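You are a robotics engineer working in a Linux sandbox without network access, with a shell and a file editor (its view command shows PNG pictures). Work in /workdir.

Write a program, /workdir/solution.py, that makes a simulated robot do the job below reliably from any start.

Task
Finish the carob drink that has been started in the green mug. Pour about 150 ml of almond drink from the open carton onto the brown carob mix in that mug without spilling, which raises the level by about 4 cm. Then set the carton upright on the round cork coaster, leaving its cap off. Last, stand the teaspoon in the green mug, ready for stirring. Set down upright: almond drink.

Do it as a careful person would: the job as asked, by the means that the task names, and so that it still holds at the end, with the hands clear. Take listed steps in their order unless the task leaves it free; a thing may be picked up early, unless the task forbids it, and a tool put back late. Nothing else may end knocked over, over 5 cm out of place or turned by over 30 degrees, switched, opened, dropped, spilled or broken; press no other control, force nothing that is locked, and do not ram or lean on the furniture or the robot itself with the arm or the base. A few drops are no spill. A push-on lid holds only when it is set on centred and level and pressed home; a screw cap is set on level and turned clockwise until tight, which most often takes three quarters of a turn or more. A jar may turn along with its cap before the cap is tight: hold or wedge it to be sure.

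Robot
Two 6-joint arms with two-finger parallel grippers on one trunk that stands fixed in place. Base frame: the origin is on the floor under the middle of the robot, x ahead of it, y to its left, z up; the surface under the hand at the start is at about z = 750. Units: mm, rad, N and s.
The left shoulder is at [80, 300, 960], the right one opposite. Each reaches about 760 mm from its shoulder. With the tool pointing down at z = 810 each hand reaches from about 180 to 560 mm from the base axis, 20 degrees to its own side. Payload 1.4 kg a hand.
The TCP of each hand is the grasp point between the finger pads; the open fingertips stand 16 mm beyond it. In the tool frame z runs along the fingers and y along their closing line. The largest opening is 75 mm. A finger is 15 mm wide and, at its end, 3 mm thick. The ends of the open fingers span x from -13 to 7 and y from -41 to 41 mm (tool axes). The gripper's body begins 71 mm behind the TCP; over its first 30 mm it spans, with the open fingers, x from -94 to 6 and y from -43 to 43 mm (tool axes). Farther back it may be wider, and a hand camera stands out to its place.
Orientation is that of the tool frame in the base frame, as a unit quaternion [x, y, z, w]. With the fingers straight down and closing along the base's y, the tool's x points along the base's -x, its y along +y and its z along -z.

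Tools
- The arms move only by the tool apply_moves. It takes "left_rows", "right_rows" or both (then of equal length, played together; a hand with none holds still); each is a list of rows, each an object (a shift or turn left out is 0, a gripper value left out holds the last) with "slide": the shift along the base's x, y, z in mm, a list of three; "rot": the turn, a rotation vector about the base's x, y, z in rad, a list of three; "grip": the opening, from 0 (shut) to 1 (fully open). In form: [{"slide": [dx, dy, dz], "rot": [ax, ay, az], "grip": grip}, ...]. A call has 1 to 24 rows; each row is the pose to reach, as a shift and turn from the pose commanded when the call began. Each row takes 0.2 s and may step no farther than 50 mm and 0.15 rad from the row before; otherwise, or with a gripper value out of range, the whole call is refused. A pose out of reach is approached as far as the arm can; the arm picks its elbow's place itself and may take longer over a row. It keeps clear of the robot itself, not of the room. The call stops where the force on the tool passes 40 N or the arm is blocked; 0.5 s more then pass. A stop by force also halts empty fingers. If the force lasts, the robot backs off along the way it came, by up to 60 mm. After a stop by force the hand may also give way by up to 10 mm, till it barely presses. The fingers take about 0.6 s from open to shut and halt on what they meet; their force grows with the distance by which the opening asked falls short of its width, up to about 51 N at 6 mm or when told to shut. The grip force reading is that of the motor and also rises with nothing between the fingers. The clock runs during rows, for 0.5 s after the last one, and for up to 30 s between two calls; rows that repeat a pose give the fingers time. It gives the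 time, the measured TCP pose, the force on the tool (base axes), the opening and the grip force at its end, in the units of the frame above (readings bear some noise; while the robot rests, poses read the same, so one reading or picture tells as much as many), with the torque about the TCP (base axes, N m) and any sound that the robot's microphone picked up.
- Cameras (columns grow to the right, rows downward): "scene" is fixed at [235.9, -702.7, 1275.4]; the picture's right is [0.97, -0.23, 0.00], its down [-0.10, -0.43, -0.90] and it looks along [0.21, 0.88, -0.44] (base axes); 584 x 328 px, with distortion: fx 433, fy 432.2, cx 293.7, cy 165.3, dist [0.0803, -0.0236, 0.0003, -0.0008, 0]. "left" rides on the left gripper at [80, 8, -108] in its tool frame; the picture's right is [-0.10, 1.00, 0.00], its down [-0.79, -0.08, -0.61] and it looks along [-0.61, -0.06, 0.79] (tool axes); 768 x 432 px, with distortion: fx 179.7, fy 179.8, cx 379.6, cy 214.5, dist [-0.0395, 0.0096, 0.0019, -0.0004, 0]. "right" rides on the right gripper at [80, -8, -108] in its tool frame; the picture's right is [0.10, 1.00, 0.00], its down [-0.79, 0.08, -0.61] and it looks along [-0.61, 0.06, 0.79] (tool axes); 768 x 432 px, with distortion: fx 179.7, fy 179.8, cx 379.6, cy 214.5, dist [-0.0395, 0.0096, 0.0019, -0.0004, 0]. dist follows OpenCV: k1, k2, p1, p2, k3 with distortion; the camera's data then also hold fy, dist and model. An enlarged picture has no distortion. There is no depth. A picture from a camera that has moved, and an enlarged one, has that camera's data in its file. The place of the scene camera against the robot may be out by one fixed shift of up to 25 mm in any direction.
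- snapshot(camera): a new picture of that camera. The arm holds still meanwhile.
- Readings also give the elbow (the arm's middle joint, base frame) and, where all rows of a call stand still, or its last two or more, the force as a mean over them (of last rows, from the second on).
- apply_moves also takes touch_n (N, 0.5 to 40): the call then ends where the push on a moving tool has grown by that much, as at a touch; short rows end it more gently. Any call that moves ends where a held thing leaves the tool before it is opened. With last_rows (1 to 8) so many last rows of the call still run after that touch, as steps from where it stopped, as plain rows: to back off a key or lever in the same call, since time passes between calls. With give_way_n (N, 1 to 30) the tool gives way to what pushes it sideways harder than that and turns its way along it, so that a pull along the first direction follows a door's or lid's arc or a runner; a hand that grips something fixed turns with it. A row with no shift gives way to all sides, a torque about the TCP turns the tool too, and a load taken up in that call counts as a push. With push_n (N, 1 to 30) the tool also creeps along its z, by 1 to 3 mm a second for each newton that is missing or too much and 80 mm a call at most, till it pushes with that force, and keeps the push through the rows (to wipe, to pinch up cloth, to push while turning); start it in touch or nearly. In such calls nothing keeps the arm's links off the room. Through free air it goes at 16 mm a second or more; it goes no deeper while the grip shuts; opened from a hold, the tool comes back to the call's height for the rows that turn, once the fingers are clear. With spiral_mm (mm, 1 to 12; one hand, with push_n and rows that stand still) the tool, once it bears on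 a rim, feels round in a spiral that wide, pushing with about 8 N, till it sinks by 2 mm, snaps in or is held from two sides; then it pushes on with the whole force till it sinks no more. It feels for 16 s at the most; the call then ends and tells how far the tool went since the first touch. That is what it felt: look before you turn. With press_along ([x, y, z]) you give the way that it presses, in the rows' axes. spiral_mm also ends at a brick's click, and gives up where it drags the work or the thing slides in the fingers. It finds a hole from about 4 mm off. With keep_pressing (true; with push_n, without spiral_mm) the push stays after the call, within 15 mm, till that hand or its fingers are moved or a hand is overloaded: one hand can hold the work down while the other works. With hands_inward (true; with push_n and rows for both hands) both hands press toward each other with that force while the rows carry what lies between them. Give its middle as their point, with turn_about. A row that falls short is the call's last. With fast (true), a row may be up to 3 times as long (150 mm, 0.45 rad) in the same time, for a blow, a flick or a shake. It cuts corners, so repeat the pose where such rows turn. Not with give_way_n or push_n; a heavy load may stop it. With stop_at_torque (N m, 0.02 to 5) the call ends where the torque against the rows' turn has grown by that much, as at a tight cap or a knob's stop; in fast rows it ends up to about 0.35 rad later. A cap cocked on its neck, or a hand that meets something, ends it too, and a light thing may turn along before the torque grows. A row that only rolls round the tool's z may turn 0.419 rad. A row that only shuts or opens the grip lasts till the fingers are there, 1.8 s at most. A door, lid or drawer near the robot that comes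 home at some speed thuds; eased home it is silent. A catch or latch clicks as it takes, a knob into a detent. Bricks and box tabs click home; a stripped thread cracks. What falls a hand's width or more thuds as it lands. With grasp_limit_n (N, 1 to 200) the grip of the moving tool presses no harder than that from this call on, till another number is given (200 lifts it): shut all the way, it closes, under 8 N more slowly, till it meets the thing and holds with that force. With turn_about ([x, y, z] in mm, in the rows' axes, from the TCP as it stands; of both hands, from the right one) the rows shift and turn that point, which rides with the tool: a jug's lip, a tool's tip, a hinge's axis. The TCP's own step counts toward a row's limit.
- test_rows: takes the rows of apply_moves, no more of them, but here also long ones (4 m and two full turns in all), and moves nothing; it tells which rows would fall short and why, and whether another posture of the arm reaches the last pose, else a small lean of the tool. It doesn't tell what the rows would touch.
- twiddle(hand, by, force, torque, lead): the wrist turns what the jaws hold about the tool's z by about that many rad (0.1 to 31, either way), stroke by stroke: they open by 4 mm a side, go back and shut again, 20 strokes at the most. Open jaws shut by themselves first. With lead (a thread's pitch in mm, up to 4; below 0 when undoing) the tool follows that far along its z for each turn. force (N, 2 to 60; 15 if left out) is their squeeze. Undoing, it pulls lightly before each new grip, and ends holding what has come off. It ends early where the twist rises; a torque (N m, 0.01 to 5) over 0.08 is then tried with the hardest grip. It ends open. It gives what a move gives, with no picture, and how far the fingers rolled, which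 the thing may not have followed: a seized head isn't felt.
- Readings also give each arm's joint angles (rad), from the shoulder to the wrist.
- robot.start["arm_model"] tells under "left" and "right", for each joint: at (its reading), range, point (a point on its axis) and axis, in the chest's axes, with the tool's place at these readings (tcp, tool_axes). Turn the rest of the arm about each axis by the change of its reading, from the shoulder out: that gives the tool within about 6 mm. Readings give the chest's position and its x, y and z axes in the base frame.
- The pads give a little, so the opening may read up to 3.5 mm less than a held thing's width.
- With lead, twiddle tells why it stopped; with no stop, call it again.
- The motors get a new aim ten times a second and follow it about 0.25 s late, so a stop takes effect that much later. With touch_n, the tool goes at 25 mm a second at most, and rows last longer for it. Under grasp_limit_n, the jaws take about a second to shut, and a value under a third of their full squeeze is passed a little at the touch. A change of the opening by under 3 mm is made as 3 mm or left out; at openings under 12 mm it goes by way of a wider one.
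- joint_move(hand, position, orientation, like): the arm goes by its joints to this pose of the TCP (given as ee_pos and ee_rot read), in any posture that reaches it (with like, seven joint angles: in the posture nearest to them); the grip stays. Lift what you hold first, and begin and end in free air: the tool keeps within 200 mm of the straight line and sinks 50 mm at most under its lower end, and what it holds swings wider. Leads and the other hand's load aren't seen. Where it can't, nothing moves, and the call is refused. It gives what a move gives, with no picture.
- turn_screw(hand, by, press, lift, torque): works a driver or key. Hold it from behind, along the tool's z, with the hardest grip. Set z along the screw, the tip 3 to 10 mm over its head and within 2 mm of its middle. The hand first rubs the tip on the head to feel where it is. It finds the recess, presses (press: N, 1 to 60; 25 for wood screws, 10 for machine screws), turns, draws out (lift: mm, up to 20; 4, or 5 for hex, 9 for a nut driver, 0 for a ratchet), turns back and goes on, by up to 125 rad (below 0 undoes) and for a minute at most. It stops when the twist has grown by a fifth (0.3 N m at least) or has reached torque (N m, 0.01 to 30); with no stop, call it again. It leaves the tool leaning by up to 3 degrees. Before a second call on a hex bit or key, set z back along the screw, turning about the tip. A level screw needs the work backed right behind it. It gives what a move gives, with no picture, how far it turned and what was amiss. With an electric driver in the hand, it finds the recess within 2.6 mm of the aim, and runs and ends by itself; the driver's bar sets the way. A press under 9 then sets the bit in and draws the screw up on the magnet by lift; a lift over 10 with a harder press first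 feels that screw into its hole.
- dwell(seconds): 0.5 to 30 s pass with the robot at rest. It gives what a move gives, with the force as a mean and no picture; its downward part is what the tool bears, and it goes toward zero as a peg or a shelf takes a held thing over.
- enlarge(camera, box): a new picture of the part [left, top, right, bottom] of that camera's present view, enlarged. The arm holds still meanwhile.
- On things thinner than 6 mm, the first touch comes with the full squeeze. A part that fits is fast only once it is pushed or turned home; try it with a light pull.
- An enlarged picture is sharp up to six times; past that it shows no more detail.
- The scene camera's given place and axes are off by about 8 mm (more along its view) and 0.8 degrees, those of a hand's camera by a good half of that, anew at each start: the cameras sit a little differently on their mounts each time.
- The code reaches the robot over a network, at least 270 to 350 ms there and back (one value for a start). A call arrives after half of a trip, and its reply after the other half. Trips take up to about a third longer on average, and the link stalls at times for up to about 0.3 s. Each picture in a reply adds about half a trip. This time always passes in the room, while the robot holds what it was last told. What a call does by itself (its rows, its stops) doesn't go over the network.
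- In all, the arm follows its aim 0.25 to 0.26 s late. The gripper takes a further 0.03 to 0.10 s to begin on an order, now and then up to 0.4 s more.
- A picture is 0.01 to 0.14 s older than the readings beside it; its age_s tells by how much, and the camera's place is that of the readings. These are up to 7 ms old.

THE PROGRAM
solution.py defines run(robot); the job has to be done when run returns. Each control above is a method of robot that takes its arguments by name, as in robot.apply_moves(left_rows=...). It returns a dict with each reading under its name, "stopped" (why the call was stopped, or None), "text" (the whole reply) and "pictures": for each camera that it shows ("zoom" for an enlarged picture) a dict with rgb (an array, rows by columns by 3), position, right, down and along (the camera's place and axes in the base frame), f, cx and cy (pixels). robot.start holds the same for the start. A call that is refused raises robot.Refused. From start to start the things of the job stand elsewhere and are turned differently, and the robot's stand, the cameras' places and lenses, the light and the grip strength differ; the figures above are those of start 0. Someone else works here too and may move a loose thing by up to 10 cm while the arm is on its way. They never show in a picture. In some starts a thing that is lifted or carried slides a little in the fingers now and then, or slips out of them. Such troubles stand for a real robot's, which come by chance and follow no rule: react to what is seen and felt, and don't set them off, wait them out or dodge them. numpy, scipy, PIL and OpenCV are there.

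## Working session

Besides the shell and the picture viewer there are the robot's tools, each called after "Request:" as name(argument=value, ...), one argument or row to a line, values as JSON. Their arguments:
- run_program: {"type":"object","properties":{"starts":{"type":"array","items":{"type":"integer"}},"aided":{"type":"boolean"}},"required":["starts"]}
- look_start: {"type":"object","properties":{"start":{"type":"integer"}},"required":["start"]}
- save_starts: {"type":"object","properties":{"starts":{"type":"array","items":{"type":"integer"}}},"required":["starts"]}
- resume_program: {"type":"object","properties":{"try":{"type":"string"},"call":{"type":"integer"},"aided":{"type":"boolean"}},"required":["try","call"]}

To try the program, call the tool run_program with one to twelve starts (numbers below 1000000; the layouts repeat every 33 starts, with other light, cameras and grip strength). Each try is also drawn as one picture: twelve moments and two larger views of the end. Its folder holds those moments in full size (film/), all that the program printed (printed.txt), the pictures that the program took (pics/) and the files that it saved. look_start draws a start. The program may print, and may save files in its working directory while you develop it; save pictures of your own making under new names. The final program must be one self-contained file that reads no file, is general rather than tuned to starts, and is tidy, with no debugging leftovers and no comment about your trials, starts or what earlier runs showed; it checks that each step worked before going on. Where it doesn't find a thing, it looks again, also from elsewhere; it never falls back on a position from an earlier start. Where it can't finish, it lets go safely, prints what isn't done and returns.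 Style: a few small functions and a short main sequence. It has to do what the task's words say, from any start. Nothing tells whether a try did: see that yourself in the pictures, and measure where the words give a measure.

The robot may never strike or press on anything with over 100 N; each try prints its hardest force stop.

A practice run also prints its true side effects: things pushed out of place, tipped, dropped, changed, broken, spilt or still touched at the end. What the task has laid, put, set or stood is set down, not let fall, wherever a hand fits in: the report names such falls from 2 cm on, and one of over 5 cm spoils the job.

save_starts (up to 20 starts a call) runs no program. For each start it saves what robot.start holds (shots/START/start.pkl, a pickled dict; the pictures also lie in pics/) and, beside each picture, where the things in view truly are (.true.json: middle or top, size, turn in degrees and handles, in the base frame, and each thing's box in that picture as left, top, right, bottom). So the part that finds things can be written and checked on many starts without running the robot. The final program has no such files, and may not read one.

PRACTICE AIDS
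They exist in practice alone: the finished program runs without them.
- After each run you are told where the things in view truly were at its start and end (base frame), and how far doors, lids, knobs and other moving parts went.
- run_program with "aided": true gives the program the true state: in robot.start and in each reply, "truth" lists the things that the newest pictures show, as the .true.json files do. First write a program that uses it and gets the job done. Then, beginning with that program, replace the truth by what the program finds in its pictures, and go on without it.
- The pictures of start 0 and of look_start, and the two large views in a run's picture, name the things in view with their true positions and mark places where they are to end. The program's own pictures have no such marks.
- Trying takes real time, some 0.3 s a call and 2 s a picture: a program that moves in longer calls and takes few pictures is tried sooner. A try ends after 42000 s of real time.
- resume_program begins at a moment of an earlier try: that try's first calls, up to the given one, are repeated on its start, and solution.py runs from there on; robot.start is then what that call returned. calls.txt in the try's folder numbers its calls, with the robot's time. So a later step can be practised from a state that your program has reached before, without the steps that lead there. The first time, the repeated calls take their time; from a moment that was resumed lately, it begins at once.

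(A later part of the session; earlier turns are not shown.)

```bash
cd /workdir; cat src/c_see.py
```

```text
# ---------------------------------------------------------------- seeing

def picture_pose(picture):
    axes = np.c_[picture["right"], picture["down"], picture["along"]]
    return pose(picture["position"], Rotation.from_matrix(axes).as_matrix())


def project(camera, lens, points):
    """Pixels of points as a pinhole camera sees them; those behind it land far outside the picture."""
    local = (np.asarray(points, float) - camera[:3, 3]) @ camera[:3, :3]
    return local[..., :2] / np.maximum(local[..., 2:], 1.0) * lens["f"] + [lens["cx"], lens["cy"]]


def ramp(values, low, high):
    return np.clip((values - low) / (high - low), 0, 1).astype(np.float32)


class View:
    """A picture of a hand camera, split into the colour channels by which the things are told apart."""

    def __init__(self, arm, picture, box=None):
        self.arm, self.lens, self.box, self.q = arm, picture, box, arm.joints()
        logs = np.log(cv2.GaussianBlur(picture["rgb"].astype(np.float32), (0, 0), 0.7) + 6)
        light = logs.mean(2)
        if arm.white is None:
            grey = (light > np.percentile(light, 45)) & (np.ptp(logs, axis=2) < 0.4)
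            arm.white = np.median((logs - light[..., None])[grey], axis=0)
        red, green, blue = np.moveaxis(logs - arm.white, 2, 0)
        warm, greenness = red - blue, green - np.maximum(red, blue)
        yellowish = ramp(green - blue - 0.8 * (red - green), -0.1, 0.02) * ramp(greenness, 0.1, 0.03)
        cork = ramp(cv2.dilate(cv2.blur(warm, (5, 5)), np.ones((7, 7))), 0.5, 0.62)
        self.grain = max(picture["f"] / 300, 1.0)
        contrast = cv2.morphologyEx(light, cv2.MORPH_GRADIENT, np.ones((int(2 * self.grain) + 1,) * 2))
        self.channels = {"light": light, "pink": red + blue - 2 * green, "green": ramp(greenness, 0, 0.3),
                         "busy": ramp(contrast, 0.06, 0.25),
                         "cork": ramp(warm, 0.1, 0.6) * yellowish,
                         "beige": ramp(warm, 0.03, 0.3) * yellowish * (1 - cork)}

    def camera(self, error=None):
        return self.arm.pose(self.q, error) @ self.arm.true_mount(error)

    def pixels(self, points):
        return project(self.camera(), self.lens, points)

    def sample(self, channel, pixels):
        """Values of a channel at pixels, NaN outside the picture."""
        return map_coordinates(self.channels[channel], [pixels[..., 1], pixels[..., 0]], order=1, cval=np.nan)

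    def from_above(self, channel, z, centre, reach, cell):
        """A channel laid out on the level plane at height z, round a centre; also the steps of that grid."""
        steps = np.arange(-(reach // cell), reach // cell + 1) * cell
        x, y = np.meshgrid(centre[0] + steps, centre[1] + steps, indexing="ij")
        return self.sample(channel, self.pixels(np.dstack([x, y, np.full(x.shape, z)]))), steps


def mug_shape(u, v):
    """The opening from above, with the green wall showing on the +u side. Gives masks: colour, no colour."""
    r = np.hypot(u, v)
    return (r > 40) & (r < 52) & (u > 22), (r < 33) | ((r > 44) & (r < 54) & (u < 0))


def coaster_shape(u, v):
    r = np.hypot(u, v)
    return r < 46, (r > 55) & (r < 66)


def carton_shape(u, v):
    outside = np.maximum(abs(u) - CARTON[0] / 2, abs(v) - CARTON[1] / 2)
    return (outside < -2) & (np.hypot(u, v) > 20), ((outside > 3) & (outside < 13)) | (np.hypot(u, v) < 10)


def spoon_shape(u, v):
    """The bowl lies on the +u side."""
    handle = np.maximum(abs(v) - np.interp(u, [-70, 26], [5, 2]), abs(u + 20) - 50)
    outside = np.minimum(handle, 14.5 * (np.hypot((u - 48) / 22, v / 14.5) - 1))
    return outside < 0.8, (outside > 5) & (outside < 20)


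def match(layout, steps, shape, angles, strictness=1.0):
    """Where a shape fits best into a layout from above: score, offset from the centre and angle."""
    cell = steps[1] - steps[0]
    span = np.arange(-(90 // cell), 90 // cell + 1) * cell
    x, y = np.meshgrid(span, span, indexing="ij")
    layout, best = np.nan_to_num(layout).astype(np.float32), (-np.inf, None, None)
    for angle in angles:
        on, off = shape(x * np.cos(angle) + y * np.sin(angle), y * np.cos(angle) - x * np.sin(angle))
        score = cv2.filter2D(layout, -1, (on / on.sum() - strictness * off / off.sum()).astype(np.float32),
                             borderType=cv2.BORDER_CONSTANT)
        peak = np.unravel_index(score.argmax(), score.shape)
        best = max(best, (score[peak], steps[list(peak)], angle), key=lambda found: found[0])
    return best


def mug_outline(eye):
    """Edges seen from `eye`, in the thing's own frame: points, their way along the edge and way into the colour."""
    out, towards = ring(np.arange(0, 360, 7.5) * DEG), unit(eye * [1, 1, 0])
    near, heights = out[out @ towards > 0.4], np.linspace(10, 85, 9)
    edges = [(near * 37.9 + 95 * UP, np.cross(UP, near), near), (near * 36.1 + 2 * UP, np.cross(UP, near), -near)]
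    cosine = (36.0 + 0.035 * eye[2]) / np.hypot(eye[0], eye[1])
    for side in (-1, 1) if cosine < 0.6 else ():
        normal = turn("z", side * np.arccos(cosine)) @ towards
        edges.append((np.outer(36.0 + 0.035 * heights, normal) + np.outer(heights, UP), UP, -normal))
    return edges


def coaster_outline(eye):
    out = ring(np.arange(0, 360, 9) * DEG)
    heights = np.where(out @ eye > COASTER_RADIUS, 2.5, 5.6)
    return [(out * 48.4 + np.outer(heights, UP), np.cross(UP, out), -out)]


def carton_outline(eye):
    """The beige parts: the top, the foot of the broad faces and the flap folded down on the narrow faces."""
    edges, spread = [], np.linspace(-0.85, 0.85, 12)
    for normal in ring(np.arange(4) * np.pi / 2):
        along = np.cross(UP, normal)
        edge = normal * [45.3, 29.0, 0] + np.outer(spread, along * CARTON / 2)
        facing, narrow = (eye - edge[0]) @ normal, abs(normal[0]) > 0.5
        if eye[2] > CARTON[2] + 8 and not (facing > 0 and narrow):
            edges.append((edge + CARTON[2] * UP, along, -normal))
        if facing > 25 and not narrow:
            edges.append((edge + UP, along, UP))
        if facing > 25 and narrow:
            edges += [(normal * 46 + 162.5 * UP + np.outer(np.linspace(4, 24, 8), slope), slope, UP)
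                      for slope in (UP + along, UP - along)]
            if eye[2] < CARTON[2]:
                edges.append((edge + CARTON[2] * UP, along, -UP))
    return edges


# For each thing: colour channel, height of its top, shape from above, angles to try and outline
THINGS = {
    "mug": ("green", MUG_TOP, mug_shape, np.arange(0, 360, 20) * DEG, mug_outline),
    "coaster": ("cork", COASTER_TOP, coaster_shape, [0.0], coaster_outline),
    "carton": ("beige", TABLE + CARTON[2], carton_shape, np.arange(0, 180, 7.5) * DEG, carton_outline),
}
# How firmly a fit holds x, y and yaw to their first guess; round things have no yaw to fit
HOLD = {"mug": [0.02, 0.02, 1000], "coaster": [0.02, 0.02, 1000], "carton": [0.02, 0.02, 1]}


def trace(view, name, T, reach):
    """Finds the edges of a thing that is near the pose T: rows of own point, pixel and edge normal; and their share."""
    channel, outline = THINGS[name][0], THINGS[name][4]
    edges = outline(place(np.linalg.inv(T), view.camera()[:3, 3]))
    points, along, inward = (np.vstack([np.broadcast_to(edge[i], edge[0].shape) for edge in edges]) for i in range(3))
    pixels = view.pixels(place(T, points))
    normals = unit(view.pixels(place(T, points + along)) - pixels)[:, ::-1] * [-1, 1]
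    normals *= np.sign(np.sum((view.pixels(place(T, points + inward)) - pixels) * normals, axis=1))[:, None]
    offsets = np.arange(-reach - 1.5, reach + 1.6, 0.25) * view.grain
    profiles = view.sample(channel, pixels[:, None] + normals[:, None] * offsets[:, None])
    rises = np.nan_to_num(profiles[:, 12:] - profiles[:, :-12])
    peaks, index = rises.argmax(1), np.arange(rises.shape[1])
    good = ~np.isnan(profiles).any(1) & (rises.max(1) > 0.35) & (peaks > 1) & (peaks < index[-2])
    weights = np.clip(rises - 0.6 * rises.max(1, keepdims=True), 0, None) * (abs(index - peaks[:, None]) < 8) + 1e-9
    found = pixels + normals * (weights @ offsets[6:-6] / weights.sum(1))[:, None]
    return np.c_[points, found, normals][good], good.mean()


def misfit(view, camera, edges, T):
    """How far the traced edges lie from those of a thing at the pose T, in units of the tracing noise."""
    gaps = project(camera, view.lens, place(T, edges[:, :3])) - edges[:, 3:5]
    return np.sum(gaps * edges[:, 5:7], axis=1) / view.grain


def refine(view, name, guess, frame=standing, hold=None, share=0.4, reach=8):
    """Fits the three numbers of a thing's frame to its edges; gives them and the edges, or None if too few fit."""
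    values, camera, hold = guess, view.camera(), HOLD[name] if hold is None else hold
    for width in (reach, 5, 4):
        edges, found = trace(view, name, frame(*values), width)
        if found < share:
            return None
        values = least_squares(lambda x: np.r_[misfit(view, camera, edges, frame(*x)), (x - guess) * hold],
                               values, loss="soft_l1", x_scale=[1, 1, 0.02]).x
    fitting = abs(misfit(view, camera, edges, frame(*values))) < 3
    return (values, edges) if found * fitting.mean() >= share else None


def spot_thing(view, name, centre=(500, 100), reach=450):
    """Looks for the mug, coaster or carton in one view; gives its spot (x, y, yaw) and traced edges, or None."""
    channel, top, shape, angles, _ = THINGS[name]
    score, offset, angle = match(*view.from_above(channel, top, centre, reach, 3), shape, angles)
    return refine(view, name, np.r_[centre[:2] + offset, angle if name == "carton" else 0.0]) if score > 0.4 else None


def carton_nearby(view, frame):
    """The carton's frame as seen from close by; None if it does not stand about where the given frame has it."""
    def quality(T):
        edges, found = trace(view, "carton", T, 4)
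        return found * np.mean(1 / (1 + misfit(view, view.camera(), edges, T) ** 2))

    fits = [refine(view, "carton", guess, lambda *shift: frame @ pose(shift), [0.2, 0.1, 0.2], share=0.28, reach=16)
            for guess in lattice([0], [0, -5, 5, -10, 10], [0, -5, 5])]
    found = max((frame @ pose(fit[0]) for fit in fits if fit and len(fit[1]) >= 12), key=quality, default=None)
    return found if found is not None and np.linalg.norm(found - frame) < 18 else None


def spot_spoon(view, centre, reach, z=TABLE):
    """Looks for the spoon lying level at height z, coarsely and then finely; gives its spot (x, y, yaw), or None."""
    angles = np.arange(0, 360, 5) * DEG
    for cell, span in ((2.5, reach + 90), (1.0, 100)):
        layout, steps = view.from_above("busy", z + 7, centre, span, cell)
        disc = cv2.getStructuringElement(cv2.MORPH_ELLIPSE, (int(12 / cell) + 1,) * 2)
        solid = cv2.morphologyEx(np.nan_to_num(layout), cv2.MORPH_CLOSE, disc)
        score, offset, angle = match(solid, steps, spoon_shape, angles, strictness=1.7)
        centre, angles = centre[:2] + offset, angle + np.arange(-4, 5) * DEG
    return np.r_[centre, angle] if score > 0.6 else None


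def bare_table(view, spoon):
    """Gives a function that tells for points near the spoon how far the table round them is bare, but for the spoon."""
    layout, steps = view.from_above("busy", TABLE, spoon, 250, 2)
    u, v, _ = np.moveaxis(lattice(steps, steps, [0]).reshape(*layout.shape, 3) @ turn("z", spoon[2]), 2, 0)
    bare = (cv2.blur(np.nan_to_num(layout, nan=1), (3, 3)) < 0.3) | ((abs(u) < 86) & (abs(v) < 30))
    room = 2 * cv2.distanceTransform(bare.astype(np.uint8), cv2.DIST_L2, 3)
    return lambda points: map_coordinates(room, (points[:, :2] - spoon[:2] - steps[0]).T / 2, order=0)


def drink_level(view, mug, lowest, highest):
    """Height of the drink over the table, read where it meets the far wall of the mug; None if that is unclear."""
    eye, heights = view.camera()[:3, 3], np.arange(lowest - 3, highest + 4, 0.5)
    out = ring(bearing(eye, mug) + np.linspace(-45, 45, 41) * DEG)
    points = np.r_[mug[:2], TABLE] + (33.2 + 0.035 * heights)[:, None, None] * out + heights[:, None, None] * UP
    at_rim = points + (eye - points) * (MUG_TOP - points[..., 2:]) / (eye[2] - points[..., 2:])
    pink = np.where(np.linalg.norm(at_rim[..., :2] - mug[:2], axis=2) < MUG_INNER - 1.5,
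                    view.sample("pink", view.pixels(points)), np.nan)
    bands = np.lib.stride_tricks.sliding_window_view(pink, 6, axis=0).mean(2)
    steps = np.ma.masked_invalid(bands[:-8] - bands[8:])
    strength = np.where(steps.count(1) >= 10, np.ma.median(steps, axis=1).filled(0), 0)
    if strength.max() < 0.02:
        return None
    weights = np.clip(strength - 0.7 * strength.max(), 0, None) * (abs(np.arange(len(strength)) - strength.argmax()) < 8)
    return weights @ (heights[:len(strength)] + 3.25) / weights.sum()


def stream_shows(dry, view, mug):
    """Whether something bright has come in front of the mug's dark inside since a view taken before the pouring."""
    points = lattice(np.arange(0, 30, 0.5), np.arange(-30, 30, 0.5), [0])
    mouth = standing(mug[0], mug[1], bearing(mug, view.camera()[:2, 3]), MUG_TOP)
    points = place(mouth, points[np.linalg.norm(points, axis=1) < 30])
    before, after = (v.sample("light", v.pixels(points)) for v in (dry, view))
    return np.mean(after > before + 0.45) > 0.05


def matching_pixels(*views):
    """Rows of two pixels, one in each view, that show the same detail."""
    details = (view.channels["light"] - cv2.blur(view.channels["light"], (41, 41)) for view in views)
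    sift = cv2.SIFT_create(contrastThreshold=0.02)
    (old, olds), (new, news) = (sift.detectAndCompute(np.uint8(255 * ramp(d, -0.85, 0.85)), None) for d in details)
    pairs = cv2.BFMatcher().knnMatch(olds, news, 2) if min(len(old), len(new)) > 1 else []
    return np.reshape([old[a.queryIdx].pt + new[a.trainIdx].pt for a, b in pairs if a.distance < 0.75 * b.distance], (-1, 4))


def slid_hold(first, view, hold):
    """The hold on the carton by the print on its near face, given the hold at a first view; None if too little matches."""
    def after(slide):
        return above(hold, slide[0]) @ pose(rotation=turn("y", slide[1] * DEG))

    mount, pixels = view.arm.true_mount(), matching_pixels(first, view)
    camera, lens = hold @ mount, first.lens
    rays = np.c_[pixels[:, :2] - [lens["cx"], lens["cy"]], np.full(len(pixels), lens["f"])] @ camera[:3, :3].T
    points = camera[:3, 3] - rays / rays[:, :1] * (camera[0, 3] + CARTON[0] / 2)
    on_face = abs(points[:, 1]) < 26
    if on_face.sum() < 12:
        return None
    fit = least_squares(lambda slide: (project(after(slide) @ mount, view.lens, points) - pixels[:, 2:])[on_face].ravel(),
                        np.zeros(2), loss="cauchy", f_scale=2)
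    return after(fit.x) if np.sum(abs(fit.fun).reshape(-1, 2).max(1) < 3) >= 12 else None


def newcomer(empty, view, mug):
    """The points of the largest thin thing that has come into view over the mug, taken as upright over its middle."""
    before, near = empty.channels["light"], np.ones((5, 5))
    shade = cv2.medianBlur(np.uint8(255 * ramp(view.channels["light"] - before, -1, 1)), 31) / np.float32(127.5) - 1
    after = view.channels["light"] - shade
    view.channels["change"] = np.maximum(after - cv2.dilate(before, near), cv2.erode(before, near) - after)
    aside, height = np.meshgrid(np.arange(-70, 71), np.arange(-30, 71))
    across = ring(bearing(mug, view.camera()[:2, 3]) + np.pi / 2)
    points = np.r_[mug[:2], MUG_TOP] + aside[..., None] * across + height[..., None] * UP
    changed = view.sample("change", view.pixels(points)) > 0.07
    labels = cv2.connectedComponents(cv2.dilate(np.uint8(changed), near))[1]
    return points[changed & (labels == np.bincount(labels[changed], minlength=1).argmax())]


def find_fingertips(views):
    """Pixels of the open fingertips, from pictures of them against different backgrounds; None if unclear."""
    light = np.max([view.channels["light"] - np.percentile(view.channels["light"], 80) for view in views], axis=0)
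    dark = cv2.morphologyEx((light < -0.5).astype(np.uint8), cv2.MORPH_OPEN, np.ones((3, 3), np.uint8))
    count, labels, stats, _ = cv2.connectedComponentsWithStats(dark)
    rooted = [i for i in range(1, count) if i in labels[-1]]
    tips = []
    for i in sorted(rooted, key=lambda i: stats[i, cv2.CC_STAT_AREA])[-2:]:
        top = stats[i, cv2.CC_STAT_TOP]
        tips.append([np.nonzero(labels[top:top + 4] == i)[1].mean(), top])
    expected = project(views[0].arm.mount, views[0].lens, FINGERTIPS)
    if len(tips) != 2 or abs(np.array(sorted(tips)) - expected).max() > 75:
        return None
    return views[0].lens, np.array(sorted(tips))


def gather(views, slack):
    """The places where things were seen to stand, as (name, spot), and the sightings, as (view, place's index, edges).

    A thing that is seen farther than slack from where it was seen before counts as standing in a new place.
    """
    stands, sightings = [], []
    for view, name in itertools.product(views, THINGS):
        found = spot_thing(view, name)
        if found is None:
            continue
        spot, edges = found
        same = [i for i, (other, known) in enumerate(stands)
                if other == name and apart(spot, known) < slack and abs(wrap(spot[2] - known[2], np.pi)) < slack / 100]
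        if not same:
            same, stands = [len(stands)], stands + [(name, spot)]
        edges[:, :2] *= np.sign(np.cos(spot[2] - stands[same[0]][1][2]))
        sightings.append((view, same[0], edges))
    return stands, sightings


def adjust(arms, stands, sightings, tolerance):
    """Fits the arms' errors and the spots together to all traced edges; sets the errors and gives the spots."""
    size, first = len(ERROR_SPREAD), np.array([spot for _, spot in stands])
    hold, views = np.array([HOLD[name] for name, _ in stands]), {view for view, _, _ in sightings}

    def unpack(x):
        return dict(zip(arms, x[:2 * size].reshape(2, -1) * ERROR_SPREAD)), x[2 * size:].reshape(-1, 3)

    def residuals(x):
        errors, spots = unpack(x)
        cameras, frames = {view: view.camera(errors[view.arm]) for view in views}, [standing(*spot) for spot in spots]
        gaps = np.concatenate([misfit(view, cameras[view], edges, frames[i]) for view, i, edges in sightings]) / tolerance
        tips = [(project(arm.true_mount(errors[arm]), arm.tips[0], FINGERTIPS) - arm.tips[1]).ravel() / 2
                for arm in arms if arm.tips]
        return np.concatenate([0.6 * gaps / (1 + gaps ** 2) ** 0.25, x[:2 * size], ((spots - first) * hold).ravel(), *tips])

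    start = np.r_[np.concatenate([arm.error / ERROR_SPREAD for arm in arms]), first.ravel()]
    errors, spots = unpack(least_squares(residuals, start, x_scale="jac", ftol=1e-5, max_nfev=40).x)
    for arm in arms:
        arm.error = errors[arm]
    return spots


def calibrate(arms, views):
    """Works out the arms' errors, going through the views anew as the fit gets better; gives the things' spots."""
    for slack, tolerance in ((120, 3.0), (15, 1.0), (8, 1.0)):
        stands, sightings = gather(views, slack)
        if any(sum(view.arm is arm for view, _, _ in sightings) < 4 for arm in arms):
            raise Trouble("too little of the things is in sight")
        spots = adjust(arms, stands, sightings, tolerance)
    support = np.bincount([i for _, i, _ in sightings], [len(edges) for _, _, edges in sightings])
    return {stands[i][0]: spots[i] for i in np.argsort(support)}
```

```bash
cd /workdir; cat src/d_plan.py
```

```text
# ---------------------------------------------------------------- planning

# Where to look first
WORK_AREA = np.array([(280, -160, 750), (280, -160, 850), (280, 400, 750), (280, 400, 950), (760, -100, 750),
                      (760, 320, 750), (680, 320, 950)])
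USUAL_SPOTS = {"mug": (480, 0), "coaster": (560, 150), "carton": (460, 230), "spoon": (430, -170)}
SEARCH_SHIFTS = [np.zeros(3), *(160 * ring(np.array([0, 180, 240, 300, 120, 60]) * DEG))]
CARTON_POINTS = lattice(np.linspace(-45, 45, 7), [-30, 30], np.linspace(0, CARTON[2], 28))
HAND_POINTS = np.vstack([lattice(np.linspace(-94, 10, 7), [-58, 58], [-58]), lattice([-40, 7], [-45, 45], [-20]),
                         lattice(np.linspace(-94, 6, 5), [-45, 45], [-75, -100]),
                         lattice([65, 95], [-10, 25], [-122, -94])])


class Scene:
    """The arms and what is known of the things."""

    def __init__(self, robot):
        self.left, self.right = self.arms = [Arm(robot, name) for name in SIDE]
        self.spots = {}  # name: (x, y, yaw) for the things that stand free
        self.level = self.goal = None  # of the drink in the mug
        self.first_view = self.first_hold = None  # of the carton in the fingers

    def other(self, arm):
        return self.right if arm is self.left else self.left

    def room(self, balls, ignore=()):
        """The least distance of balls (x, y, z, radius) from the table, the robot's platform and the things."""
        x, y, z, radius = balls.T
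        gaps = [np.where(z < 930, np.maximum(x - 150, z - 900), np.inf)] + ([] if "table" in ignore else [z - TABLE])
        for name, reach, top in (("mug", 41, MUG_TOP), ("mug", 78, MUG_TOP - 10), ("carton", 55, TABLE + SPOUT_TOP + 6)):
            if name in self.spots and name not in ignore:
                gaps.append(np.maximum(np.hypot(x - self.spots[name][0], y - self.spots[name][1]) - reach, z - top))
        return (np.min(gaps, axis=0) - radius).min()

    def ease(self, arm, poses, load=0.0, ignore=(), fingers=True):
        """How comfortably the arm takes all these poses, as a joint margin; below zero if it cannot."""
        worst = 0.3
        for T in poses:
            worst = min(worst, arm.margin(T, load))
            if worst < 0:
                break
            balls = arm.body(arm.solve(T))
            worst = min(worst, self.room(balls if fingers else balls[:-4], ignore) / 150)
        return worst


def best(options, what):
    """The option with the greatest merit, without that merit, which comes first in each."""
    option = max(options, key=lambda option: option[0], default=None)
    if option is None:
        raise Trouble(f"no way was found to {what}")
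    return option[1:]


def viewpoint(arm, scene, target, azimuth, distance, elevations, avoid=None):
    """A tool pose from which the camera has a free view of a target, as nearly from the given place as the arm can."""
    avoid = scene.other(arm).bulk() if avoid is None else avoid
    changes = lattice(np.arange(-80, 81, 20) * DEG, (np.array(elevations) - elevations[0]) * DEG,
                      [0, -50, 60, 130, 200], [0, -0.22], [0, -0.4, 0.4, -0.75, 0.75], [0, -0.6, 0.6])
    for turned, raised, farther, nod, pan, roll in changes[np.argsort(abs(changes) @ [1.4, 3, 0.006, 1, 1.5, 0.3])]:
        heading, pitch = azimuth + turned + np.pi, elevations[0] * DEG + raised
        eye = target - (distance + farther) * pointing(heading, pitch)[:, 2]
        R = pointing(heading, pitch, roll) @ turn("x", pan) @ turn("y", 0.11 - nod)
        T = pose(eye - R @ arm.mount[:3, 3], R)
        if arm.margin(T) > 0.08:
            balls, line = arm.body(arm.solve(T)), np.c_[np.linspace(eye, target, 16)[:-4], np.full(12, 15.0)]
            if gap(balls, avoid) > 50 and scene.room(balls) > 35 and min(gap(line, avoid), scene.room(line)) > 0:
                return T
    raise Trouble(f"the {arm.name} camera finds no place to look from")


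def carton_grip(pitch, askew=0.0):
    """The TCP in the carton's frame when the fingers hold its broad faces from a narrow side, pitched down.

    Fingers that come askew reach only just past the corners.
    """
    pitches = np.array([18, 30, 45, 60, 90]) * DEG
    depth, drop = np.interp(pitch, pitches, [34, 28, 28, 33, 45]), np.interp(pitch, pitches, [72, 66, 52, 44, 40])
    if abs(askew) > 12 * DEG:
        depth = 8 - 16 * np.cos(pitch) + CARTON[1] / 2 * np.sin(abs(askew))
    face = pose([-CARTON[0] / 2, 0, CARTON[2] - drop], turn("z", askew))
    return face @ pose([depth, -np.clip(depth * np.tan(askew), -4, 4), 0], pointing(0, pitch))


def hover(T):
    """T raised until the fingertips are clear of a standing carton's top."""
    return above(T, TABLE + CARTON[2] + 32 - T[2, 3])


def grip_ease(scene, frame, grip, load=HEAVIEST):
    """How comfortably the left hand comes down over a carton that stands at frame, and bears a load."""
    arm, T = scene.left, frame @ grip
    arm.load_point = place(np.linalg.inv(grip), CARTON_MIDDLE)
    return min(scene.ease(arm, [T, above(T, CARRY_HEIGHT)], load, ["carton"]), arm.margin(hover(T)))


def pouring_grips(scene, spot):
    """The flat grips, fit for pouring, that can be taken on a carton at spot: (merit, frame, grip)."""
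    for pitch, flip in itertools.product(POUR_PITCHES, (0, np.pi)):
        frame, grip = standing(spot[0], spot[1], spot[2] + flip), carton_grip(pitch)
        comfort = grip_ease(scene, frame, grip)
        if comfort > 0.05:
            yield min(comfort, 0.15) - 0.5 * (pitch - POUR_PITCHES[0]), frame, grip


def turning_grips(scene, spot):
    """Grips with which a carton at spot can be turned towards the arm: (merit, frame, grip, turn)."""
    x, y, yaw = spot
    facing = bearing(scene.left.shoulder, spot)
    for pitch, flip, askew in lattice(np.arange(20, 91, 10), (0, 180), (0, 9, 15, 19, 23)) * DEG:
        wanted = wrap(facing - yaw - flip)
        frame, askew = standing(x, y, yaw + flip), askew * np.sign(wanted)
        comfort = grip_ease(scene, frame, carton_grip(pitch, askew), 0)
        if comfort < 0.04 or abs(wanted) > 120 * DEG:
            continue
        further = np.clip(wanted - askew, -45 * DEG, 45 * DEG)
        grip = carton_grip(pitch, askew)
        if min(grip_ease(scene, frame @ standing(0, 0, further * part, 0), grip, 0) for part in (0.5, 1)) > 0.04:
            yield min(comfort, 0.12) - 0.5 * abs(askew) - 0.03 * abs(wanted), frame, grip, further


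def pour_pose(mug, hold, heading, tilt):
    """The TCP when the carton is tilted so far: as low as may be, and from DRY_TILT on with the lip over the mug."""
    out = ring(np.array(-POUR_SIDE))
    R = turn("z", heading) @ matrix(np.cross(UP, out) * tilt)
    short = np.interp(tilt, [0, 25 * DEG, DRY_TILT], [150, 85, 10])
    lip = np.r_[mug[:2], 0] - short * turn("z", heading) @ out
    carton = pose(lip - R @ (out * SPOUT_RADIUS + SPOUT_TOP * UP), R)
    points = np.vstack([place(carton, CARTON_POINTS), place(carton @ hold, HAND_POINTS)])
    floor = np.interp(np.linalg.norm(points[:, :2] - mug[:2], axis=1), [50, 62, 88, 112],
                      [MUG_TOP + 12, MUG_TOP + 4, MUG_TOP, TABLE + CARRY_HEIGHT])
    return above(carton @ hold, (floor - points[:, 2]).max())


def pour_headings(scene):
    """Headings of the held carton with which it can be tipped over the mug: (merit, heading)."""
    arm, mug = scene.left, scene.spots["mug"]
    for heading in np.arange(-120, 80, 5) * DEG:
        poses = (pour_pose(mug, arm.hold, heading, tilt) for tilt in np.linspace(LAST_TILT, 0, 7))
        comfort = min(arm.margin(T, arm.load) for T in poses)
        if comfort > 0:
            yield min(comfort, 0.25) - 0.02 * abs(heading - bearing(arm.shoulder, mug)), heading


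def coaster_frames(scene):
    """Poses in which the held carton can be set on the coaster: (merit, frame)."""
    arm, (x, y, _) = scene.left, scene.spots["coaster"]
    for change in np.arange(-90, 91, 10) * DEG:
        frame = standing(x, y, bearing(arm.shoulder, (x, y)) + change, COASTER_TOP)
        comfort = grip_ease(scene, frame, arm.hold, arm.load)
        if comfort > 0.02:
            yield comfort - 0.05 * abs(change), frame


def spoon_grip(along, heading, pitch, sideways=0.0):
    """The TCP in the spoon's frame when the fingertips stand on the table on either side of the handle."""
    R = turn("x", sideways) @ pointing(heading, pitch)
    lowest = min(([7, 0, 16], [-8, 0, 16]), key=lambda corner: (R @ corner)[2])
    return pose([along, 0, 0] - R @ lowest, R)


def spoon_ease(scene, frame, grip):
    poses = [above(frame @ grip, height) for height in (-8, 60, 120)]
    return scene.ease(scene.right, poses, ignore=["table"])


def standing_grips(scene, spot):
    """Grips on the handle's end with the camera on the bowl's side, fit to stand the spoon up: (merit, frame, grip)."""
    for pitch in np.array([100, 110, 120]) * DEG:
        grip = spoon_grip(-48, np.pi, pitch)
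        comfort = spoon_ease(scene, standing(*spot), grip)
        if comfort > 0.05:
            yield min(comfort, 0.2) - 0.2 * abs(pitch - 110 * DEG), standing(*spot), grip


def spoon_lays(scene, spot, bare):
    """Frames on the bare table where the spoon would offer a standing grip, or lie nearer the arm: (merit, frame)."""
    shoulder = scene.right.shoulder
    for shift, way in [(0, 0), *lattice([45, 95, 150], np.arange(0, 360, 45) * DEG)]:
        middle = np.r_[spot[:2], 0] + shift * ring(np.array(way))
        nearer = apart(spot, shoulder) - apart(middle, shoulder)
        if nearer < -40 or (shift and bare(np.linspace(spot * [1, 1, 0], middle, 30)).min() < 22):
            continue
        for yaw in np.arange(0, 360, 15) * DEG:
            frame = standing(middle[0], middle[1], yaw)
            room = bare(place(frame, lattice([-60, -20, 20, 60], [0], [0]))).min()
            if room > 25:
                offer = max((merit for merit, _, _ in standing_grips(scene, (middle[0], middle[1], yaw))), default=0)
                if offer > 0.11 or nearer > 40:
                    yield offer + min(room, 50) / 500 + (nearer - 1.2 * shift) / 4000, frame


def relaying_grips(scene, spot, bare):
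    """Grips with which the spoon can be laid better: (merit, frame, grip, new frame)."""
    lays = sorted(spoon_lays(scene, spot, bare), key=lambda lay: -lay[0])
    for heading, pitch, sideways in lattice([0, 180], [60, 75, 90, 105, 120], [0, -12, 12, -22, 22]) * DEG:
        grip = spoon_grip(-20, heading, pitch, sideways)
        comfort = min(spoon_ease(scene, standing(*spot), grip), 0.15)
        for merit, lay in lays if comfort > 0.05 else ():
            if spoon_ease(scene, lay, grip) > 0.08:
                yield merit + comfort - 0.3 * abs(sideways) - 0.05 * abs(pitch - np.pi / 2), standing(*spot), grip, lay
                break


def spoon_in_mug(mug, heading):
    """The spoon's frame when it stands on the bottom of the mug, leaning a little along a heading."""
    R = turn("z", heading) @ turn("y", 10 * DEG) @ turn("z", np.pi) @ turn("y", np.pi / 2)
    return pose(np.r_[mug[:2], TABLE + 9] - 9 * ring(np.array(heading)) - R @ SPOON_TIP, R)


def backed_off(T):
    """T drawn back along the fingers and up, clear of the mug and the spoon in it."""
    return above(T @ pose([0, 0, -60]), 30)


def spoon_headings(scene):
    """Headings with which the held spoon can be lowered into the mug: (merit, heading)."""
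    arm, mug = scene.right, scene.spots["mug"]
    for change in np.arange(-90, 91, 10) * DEG:
        heading = bearing(arm.shoulder, mug) + change
        T = spoon_in_mug(mug, heading) @ arm.hold
        comfort = scene.ease(arm, [T, above(T, 115), backed_off(T)], fingers=False)
        if comfort > 0.03:
            yield comfort - 0.03 * abs(change), heading
```

```bash
cd /workdir; cat src/e_steps.py src/f_main.py
```

```text
# ---------------------------------------------------------------- moving about and looking

def travel(arm, scene, q):
    """Swings an arm to a posture, lifting it over the things where they are in the way."""
    start, lift, other = arm.joints(), np.array([0, -0.35, 0, 0, 0, 0]), scene.other(arm).bulk()

    def clearance(postures):
        return min(min(scene.room(balls), gap(balls, other)) for balls in map(arm.body, postures))

    needed = min(clearance([start, q]) - 8, 40)
    for route in ([q], [q + lift, q], [start + lift, q + lift, q], [start + lift, PARKED[arm.name], q + lift, q]):
        if clearance(np.vstack([np.linspace(A, B, 12) for A, B in zip([start] + route, route)])) > needed:
            return arm.swing(*route)
    raise Trouble(f"the {arm.name} arm finds no free way")


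def park(arm, scene):
    travel(arm, scene, np.array(PARKED[arm.name]))


def survey(scene):
    """Looks at the table with both hands from several postures, to find the things and the arms' own errors."""
    views = []
    for arm in scene.arms:
        T = arm.pose()
        if T[2, 3] < 940:
            raised = pose([T[0, 3] - 10, T[1, 3], 1070], pointing(bearing(arm.shoulder, T[:2, 3]), 1.0))
            arm.move(above(T, 940 - T[2, 3]), raised)
    scene.left.swing(PARKED["left"])
    for arm in (scene.right, scene.left):
        fingers = []
        for q in LOOKOUTS[arm.name]:
            arm.swing(q)
            views.append(arm.look(WORK_AREA))
            if q in LOOKOUTS[arm.name][::3]:
                fingers.append(arm.look(box=[290, 160, 470, 260]))
        arm.tips = find_fingertips(fingers)
        arm.swing(PARKED[arm.name])
    scene.spots = calibrate(scene.arms, views)


def sight(arm, scene, name, centre, reach=110):
    """Looks for a thing round a centre from where the arm is, and notes its spot; gives the view, or None."""
    if name == "spoon":
        view = arm.look(around(centre, reach + 60))
        spot = spot_spoon(view, centre, reach)
    else:
        view = arm.look(around(centre, reach + 30, THINGS[name][1]))
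        spot, _ = spot_thing(view, name, centre, reach + 70) or (None, None)
    if spot is None:
        return None
    scene.spots[name] = spot
    return view


def look_from(arm, scene, *where):
    travel(arm, scene, arm.solve(viewpoint(arm, scene, *where)))


def find(arm, scene, name):
    """Looks for a thing where it was last, then all round and from other sides; gives its spot and the view."""
    last = np.r_[scene.spots.get(name, USUAL_SPOTS[name])[:2], THINGS[name][1] if name in THINGS else TABLE]
    for aside, shift in itertools.product((0, 0.8, -0.8), SEARCH_SHIFTS):
        target = last + shift
        try:
            T = viewpoint(arm, scene, target, bearing(target, arm.shoulder) + aside, 270, (55, 48, 62, 40, 33))
        except Trouble:
            continue
        travel(arm, scene, arm.solve(T))
        view = sight(arm, scene, name, target)
        if view:
            return scene.spots[name], view
    raise Trouble(f"the {name} was not found")


# ---------------------------------------------------------------- the carton

def look_at_print(arm):
    """A picture of the held carton's near face, up to the fingers."""
    return arm.look(place(arm.pose(), [[0, -60, 0], [0, 60, 0], [120, -40, -30], [120, 45, -30]]))


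def check_carton(scene):
    """Looks how the carton sits in the fingers and corrects the hold; a long slide is a trouble."""
    arm, first = scene.left, scene.first_hold
    hold = slid_hold(scene.first_view, look_at_print(arm), first)
    arm.hold = above(arm.hold, arm.held_pose()[2, 3] - TABLE) if hold is None else hold
    if hold is None or np.linalg.norm((hold - first)[:3, 3]) > 15 or hold[:3, 2] @ first[:3, 2] < np.cos(12 * DEG):
        raise Trouble("the carton has slid in the fingers")


def grasp_carton(scene, frame, grip):
    """Comes down over the carton that was seen at frame and grips it; False if it turns out not to be there."""
    arm = scene.left
    travel(arm, scene, arm.solve(above(hover(frame @ grip), 25)))
    arm.move(hover(frame @ grip))
    frame = carton_nearby(arm.look(place(frame, lattice([-60, 45], [-50, 50], [150, 205]))), frame)
    if frame is None:
        return False
    T = frame @ grip
    arm.move(above(hover(T), -10))
    arm.move(above(T, 10), step=20)
    if np.linalg.norm(arm.pose()[:3, 3] - above(T, 10)[:3, 3]) < 15:
        arm.move(T)
        if arm.shut(frame, CARTON[1] - 7, CARTON[1] + 4, CARTON_SQUEEZE):
            arm.load_point = place(np.linalg.inv(arm.hold), CARTON_MIDDLE)
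            scene.first_view, scene.first_hold = look_at_print(arm), arm.hold
            del scene.spots["carton"]
            return True
    leave_carton(scene)
    return False


def leave_carton(scene):
    """Opens the left hand and draws it up and away from the standing carton."""
    arm = scene.left
    if arm.hold is not None:
        scene.spots["carton"] = spot_of(arm.held_pose())
    arm.open()
    arm.move(above(hover(arm.pose()), 20), step=25)


def take_carton(scene):
    """Lifts the carton in a grip fit for pouring; where it offers none, it is first turned where it stands."""
    arm = scene.left
    park(scene.right, scene)
    for _ in range(8):
        spot, _ = find(arm, scene, "carton")
        options = list(pouring_grips(scene, spot))
        if not options:
            frame, grip, further = best(turning_grips(scene, spot), "grip the carton")
            if grasp_carton(scene, frame, grip):
                arm.move(arm.held_pose() @ standing(0, 0, further, 0) @ arm.hold, step=10, angle=0.06)
                leave_carton(scene)
        elif grasp_carton(scene, *best(options, "grip the carton")):
            T = arm.pose()
            arm.play([arm.joints()] * 3 + [arm.solve(above(T, height)) for height in (8, 20)], load=0.8 * HEAVIEST)
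            return arm.move(above(T, CARRY_HEIGHT), step=15)
    raise Trouble("the carton could not be gripped")


def carry(scene, frame):
    """Carries the carton upright and low over the table to a frame, round the mug where that is in the way."""
    arm, start, mug = scene.left, scene.left.held_pose(), scene.spots["mug"]
    halfway = between(start, frame, 1)
    halfway = halfway[len(halfway) // 2]
    away = ring(bearing(mug, halfway[:2, 3]))
    for route in (*([pose(detour * away) @ halfway] for detour in (0, 30, 60, 100)), [above(start, 100), above(frame, 100)]):
        frames = [F for A, B in zip([start] + route, route + [frame]) for F in between(A, B, 20)]
        cartons = np.vstack([place(F, CARTON_POINTS) for F in frames])
        clear = len(route) > 1 or scene.room(np.c_[cartons, np.zeros(len(cartons))], ["table"]) > 8
        if clear and scene.ease(arm, [F @ arm.hold for F in frames], arm.load) > 0.02:
            return arm.move(*(F @ arm.hold for F in route + [frame]), step=20, angle=0.08)
    raise Trouble("the carton finds no free way")


def set_down(scene, frame):
    """Lowers the carton to a frame, lets the surface take its weight and lets go."""
    arm = scene.left
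    T = frame @ arm.hold
    if arm.pose()[2, 3] > T[2, 3] + 12:
        arm.move(above(T, 10), step=10)
    arm.play([arm.solve(above(T, 3))] + [arm.solve(T)] * 6, load=0)
    leave_carton(scene)


def watch_mug(arm, scene):
    """A view of the mug and the room over it, by which its spot is corrected; None if the mug is no longer there."""
    mug = scene.spots["mug"]
    view = arm.look(np.vstack([around(mug, 52, MUG_TOP), np.r_[mug[:2], MUG_TOP + 90]]))
    seen = refine(view, "mug", mug)
    if seen is None:
        return None
    scene.spots["mug"] = seen[0]
    return view


def tip(scene, heading, start, end, pace):
    """Changes the carton's tilt, by about pace in each row."""
    tilts = np.linspace(start, end, int(abs(end - start) / pace + 0.99) + 1)[1:]
    scene.left.move(*[pour_pose(scene.spots["mug"], scene.left.hold, heading, tilt) for tilt in tilts], angle=0.125)


def run_stream(scene, heading):
    """Tips the carton on until a full stream runs, and keeps that up until the level is about to reach its goal.

    A thin stream breaks up into stray drops, so the steps are brisk until the stream shows, and never go back.
    While splashes hide the level it is taken to go on rising, for a few seconds.
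    """
    arm, tilt, rate = scene.left, DRY_TILT, 0.0
    clock = read_at = arm.readings["clock"]
    try:
        check_carton(scene)
        view = dry = watch_mug(scene.right, scene)
        while view and tilt < LAST_TILT and clock < read_at + 4:
            tilt += (np.clip(3.8 - 0.5 * rate, 0.3, 2.8) if rate else 4.5) * DEG
            arm.move(pour_pose(scene.spots["mug"], arm.hold, heading, tilt))
            view, clock, mug = watch_mug(scene.right, scene), arm.readings["clock"], scene.spots["mug"]
            level = view and drink_level(view, mug, scene.level - 5, scene.level + 10 + 6 * (clock - read_at))
            risen = level - scene.level if level else 0.0
            if not rate and risen < 5 and not (view and stream_shows(dry, view, mug)):
                read_at = clock
                continue
            if risen > 0.5:
                rate, scene.level, read_at = max(risen / (clock - read_at), 2.0), level, clock
            else:
                rate = max(rate, 3.0)
            time_left = (scene.goal - scene.level) / max(rate, 3.5) - (clock - read_at) - AFTERFLOW
            if time_left < 2:
                return time.sleep(max(time_left, 0))
    finally:
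        if arm.hold is not None:
            tip(scene, heading, tilt, DRY_TILT, 6.5 * DEG)
            tip(scene, heading, DRY_TILT, 0, 4 * DEG)


def get_ready_to_pour(scene):
    """Chooses the way to tip the carton and puts the right camera where it looks into the mug; gives the heading."""
    left, mug = scene.left, scene.spots["mug"]
    heading, = best(pour_headings(scene), "tip the carton over the mug")
    poses = [pour_pose(mug, left.hold, heading, tilt) for tilt in np.linspace(0, LAST_TILT, 6)]
    postures = [left.solve(T) for T in between(left.pose(), poses[0], 80, 0.4) + poses]
    swept = np.vstack([left.bulk(left.aim(q, load)) for q in postures if q is not None for load in (0, left.load)])
    look_from(scene.right, scene, np.r_[mug[:2], MUG_TOP - 20], heading - POUR_SIDE, 370, (55, 53, 57), swept)
    return heading


def read_level(scene):
    """Reads the resting level in the mug, and at the first time sets its goal; False if it is not seen."""
    view = watch_mug(scene.right, scene)
    level = view and drink_level(view, scene.spots["mug"], *((scene.level - 8, 80) if scene.goal else (10, 48)))
    if level:
        scene.level, scene.goal = level, scene.goal or level + RISE
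    return bool(level)


def pour_drink(scene):
    """Pours until the level in the mug has risen by RISE."""
    take_carton(scene)
    for _ in range(6):
        heading = get_ready_to_pour(scene)
        check_carton(scene)
        if read_level(scene) and scene.level < scene.goal - SHORTFALL:
            carry(scene, pour_pose(scene.spots["mug"], scene.left.hold, heading, 0) @ np.linalg.inv(scene.left.hold))
            check_carton(scene)
            if watch_mug(scene.right, scene):
                tip(scene, heading, 0, DRY_TILT, 3 * DEG)
                run_stream(scene, heading)
        if not read_level(scene):
            find(scene.right, scene, "mug")
        elif scene.level >= scene.goal - SHORTFALL:
            return
    raise Trouble("the level in the mug did not come right")


def coaster_shows(view, spot):
    """Whether enough of the coaster's rim shows round a spot, with the carton over it."""
    return refine(view, "coaster", spot * [1, 1, 0], share=0.14) is not None


def set_carton_on_coaster(scene):
    """Sets the carton on the coaster and looks that it stands there."""
    left, right = scene.arms
    if left.hold is None:
        take_carton(scene)
    for aside in (0, 0.7, -0.7, 0):
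        coaster, _ = find(right, scene, "coaster")
        frame, = best(coaster_frames(scene), "reach the coaster")
        postures = np.linspace(left.joints(), left.solve(above(frame @ left.hold, CARRY_HEIGHT)), 5)
        look_from(right, scene, np.r_[coaster[:2], TABLE], bearing(coaster, right.shoulder) + aside, 380, (48, 42, 54),
                  np.vstack([left.bulk(left.aim(q, left.load)) for q in postures]))
        check_carton(scene)
        waiting = left.held_pose()
        carry(scene, above(frame, CARRY_HEIGHT))
        check_carton(scene)
        if coaster_shows(right.look(around(coaster, 80)), coaster):
            break
        carry(scene, waiting)
    else:
        raise Trouble("the coaster was not seen under the carton")
    set_down(scene, frame)
    views = [right.look(around(coaster, 80))]
    park(right, scene)
    carton, view = find(left, scene, "carton")
    if apart(carton, coaster) > 22 or not any(coaster_shows(v, coaster) for v in views + [view]):
        raise Trouble("the carton did not come to stand on the coaster")


# ---------------------------------------------------------------- the spoon

def touch_down(arm, T):
    """Lowers the fingertips to T and on in small steps, until the table stops them."""
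    arm.move(above(T, 14), step=20)
    for _ in range(8):
        before = arm.pose()[2, 3]
        arm.move(above(T, before - T[2, 3] - 5))
        if before - arm.pose()[2, 3] < 2 and before < T[2, 3] + 9:
            return
    raise Trouble("the fingertips did not meet the table")


def grasp_spoon(scene, frame, grip):
    """Picks up the spoon that was seen at frame; False if it turns out not to be there."""
    arm = scene.right
    arm.open(40)
    travel(arm, scene, arm.solve(above(frame @ grip, 120)))
    expected = scene.spots["spoon"]
    if not sight(arm, scene, "spoon", expected, 30) or apart(scene.spots["spoon"], expected) > 20 or abs(
            wrap(scene.spots["spoon"][2] - expected[2])) > 0.15:
        return False
    frame = standing(*scene.spots["spoon"])
    touch_down(arm, frame @ grip)
    frame = above(frame, (arm.pose() - frame @ grip)[2, 3])
    gripped = arm.shut(frame, 0.8, 13)
    if not gripped:
        arm.open(40)
    arm.move(above(arm.pose(), 35), step=15)
    return gripped


def lay_spoon(scene, frame):
    """Lays the spoon on the table at frame and draws the hand up."""
    arm = scene.right
    T = frame @ arm.hold
    arm.swing(arm.solve(above(T, 35)))
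    touch_down(arm, T)
    arm.open(40)
    arm.move(above(T, 120), step=25)
    scene.spots["spoon"] = spot_of(frame)


def take_spoon(scene):
    """Lifts the spoon in a grip fit to stand it up; where it offers none, it is first laid another way round."""
    arm = scene.right
    for _ in range(8):
        spot, view = find(arm, scene, "spoon")
        options = list(standing_grips(scene, spot))
        if not options:
            frame, grip, lay = best(relaying_grips(scene, spot, bare_table(view, spot)), "grip the spoon")
            if grasp_spoon(scene, frame, grip):
                lay_spoon(scene, lay)
            else:
                arm.move(above(frame @ grip, 120))
        else:
            frame, grip = best(options, "grip the spoon")
            gripped = grasp_spoon(scene, frame, grip)
            arm.move(above(frame @ grip, 120))
            if gripped:
                return
    raise Trouble("the spoon could not be gripped")


def aim_spoon(scene, aside):
    """Brings the spoon's tip over the mug, watched by the left camera.

    Gives the TCP's pose with the spoon standing, and a view of the mug still empty; None if the mug has moved.
    """
    left, right = scene.arms
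    mug, _ = find(left, scene, "mug")
    heading, = best(spoon_headings(scene), "bring the spoon over the mug")
    T = spoon_in_mug(mug, heading) @ right.hold
    swept = np.vstack([right.body(q) for q in np.linspace(right.joints(), right.solve(above(T, 115)), 5)])
    look_from(left, scene, np.r_[mug[:2], MUG_TOP + 20], heading + np.pi / 2 + aside, 330, (30, 38, 46), swept)
    travel(right, scene, right.solve(above(T, 165)))
    empty = left.look(around(mug, 80, MUG_TOP + 100))
    right.move(above(T, 115))
    view = left.look(around(mug, 80, MUG_TOP + 100))
    if refine(view, "mug", mug) is None:
        right.move(above(T, 165))
        return None
    bowl = newcomer(empty, view, mug)
    if len(bowl) < 40:
        raise Trouble("the spoon is not seen over the mug")
    miss = bowl[np.argsort(bowl[:, 2])[:15]].mean(0) - place(right.held_pose(), SPOON_TIP)
    if np.linalg.norm(miss) > 28:
        raise Trouble("the spoon has slid in the fingers")
    return pose(-miss * [1, 1, 0.5]) @ T, empty


def stand_spoon(scene):
    """Stands the spoon in the mug, bowl down, and looks that it is there."""
    left, right = scene.arms
    park(left, scene)
    take_spoon(scene)
    aimed = aim_spoon(scene, 0) or aim_spoon(scene, -0.4) or aim_spoon(scene, 0.4)
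    if aimed is None:
        raise Trouble("the mug was not seen under the spoon")
    T, empty = aimed
    right.move(above(T, 100), above(T, 15), step=15)
    right.move(T)
    right.open(35)
    right.move(backed_off(T), above(backed_off(T), 80), step=20)
    park(right, scene)
    if len(newcomer(empty, left.look(box=empty.box), scene.spots["mug"])) < 40:
        raise Trouble("the spoon is not seen in the mug")
    park(left, scene)


# ---------------------------------------------------------------- the job

def put_carton_back(scene):
    """Sets the held carton down where it is, or where it was taken if it hangs over the coaster."""
    arm = scene.left
    T = arm.held_pose()
    frame = standing(*spot_of(T))
    if T[2, 3] > TABLE + 12 and apart(T[:2, 3], scene.spots.get("coaster", (0, 0))) < 105:
        frame = arm.taken_at
        carry(scene, above(frame, CARRY_HEIGHT))
    set_down(scene, frame)


def let_go(scene):
    """Puts down what the hands hold, opens them and takes them out of the way."""
    left, right = scene.arms
    if left.hold is not None:
        put_carton_back(scene)
    scene.spots.setdefault("carton", np.r_[left.pose()[:2, 3], 0])
    if left.pose()[2, 3] < TABLE + CARTON[2] + 25:
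        leave_carton(scene)
    park(left, scene)
    if right.hold is None:
        right.open(40)
    right.move(above(right.pose(), max(TABLE + (120 if right.hold is None else 240) - right.pose()[2, 3], 0)), step=25)
    if right.hold is not None:
        travel(right, scene, right.solve(above(right.taken_at @ right.hold, 120)))
        lay_spoon(scene, right.taken_at)
    park(right, scene)


def attempt(robot, scene, step, tries=5):
    """Does a step, starting it afresh with empty hands after a trouble; tells whether it got done."""
    for _ in range(tries):
        for action in (step, let_go):
            try:
                action(scene)
                if action is step:
                    return True
            except (Trouble, robot.Refused) as trouble:
                print(f"{action.__name__}: {trouble}")
    return False


STEPS = {"finding the things": survey, "pouring the almond drink": pour_drink,
         "setting the carton on the coaster": set_carton_on_coaster, "standing the spoon in the mug": stand_spoon}


def run(robot):
    scene = Scene(robot)
    for done, step in enumerate(STEPS.values()):
        if not attempt(robot, scene, step):
            print("Not done:", ", ".join(list(STEPS)[done:]))
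            return
    print("Done: the drink is poured, the carton is on the coaster and the spoon stands in the mug.")
```

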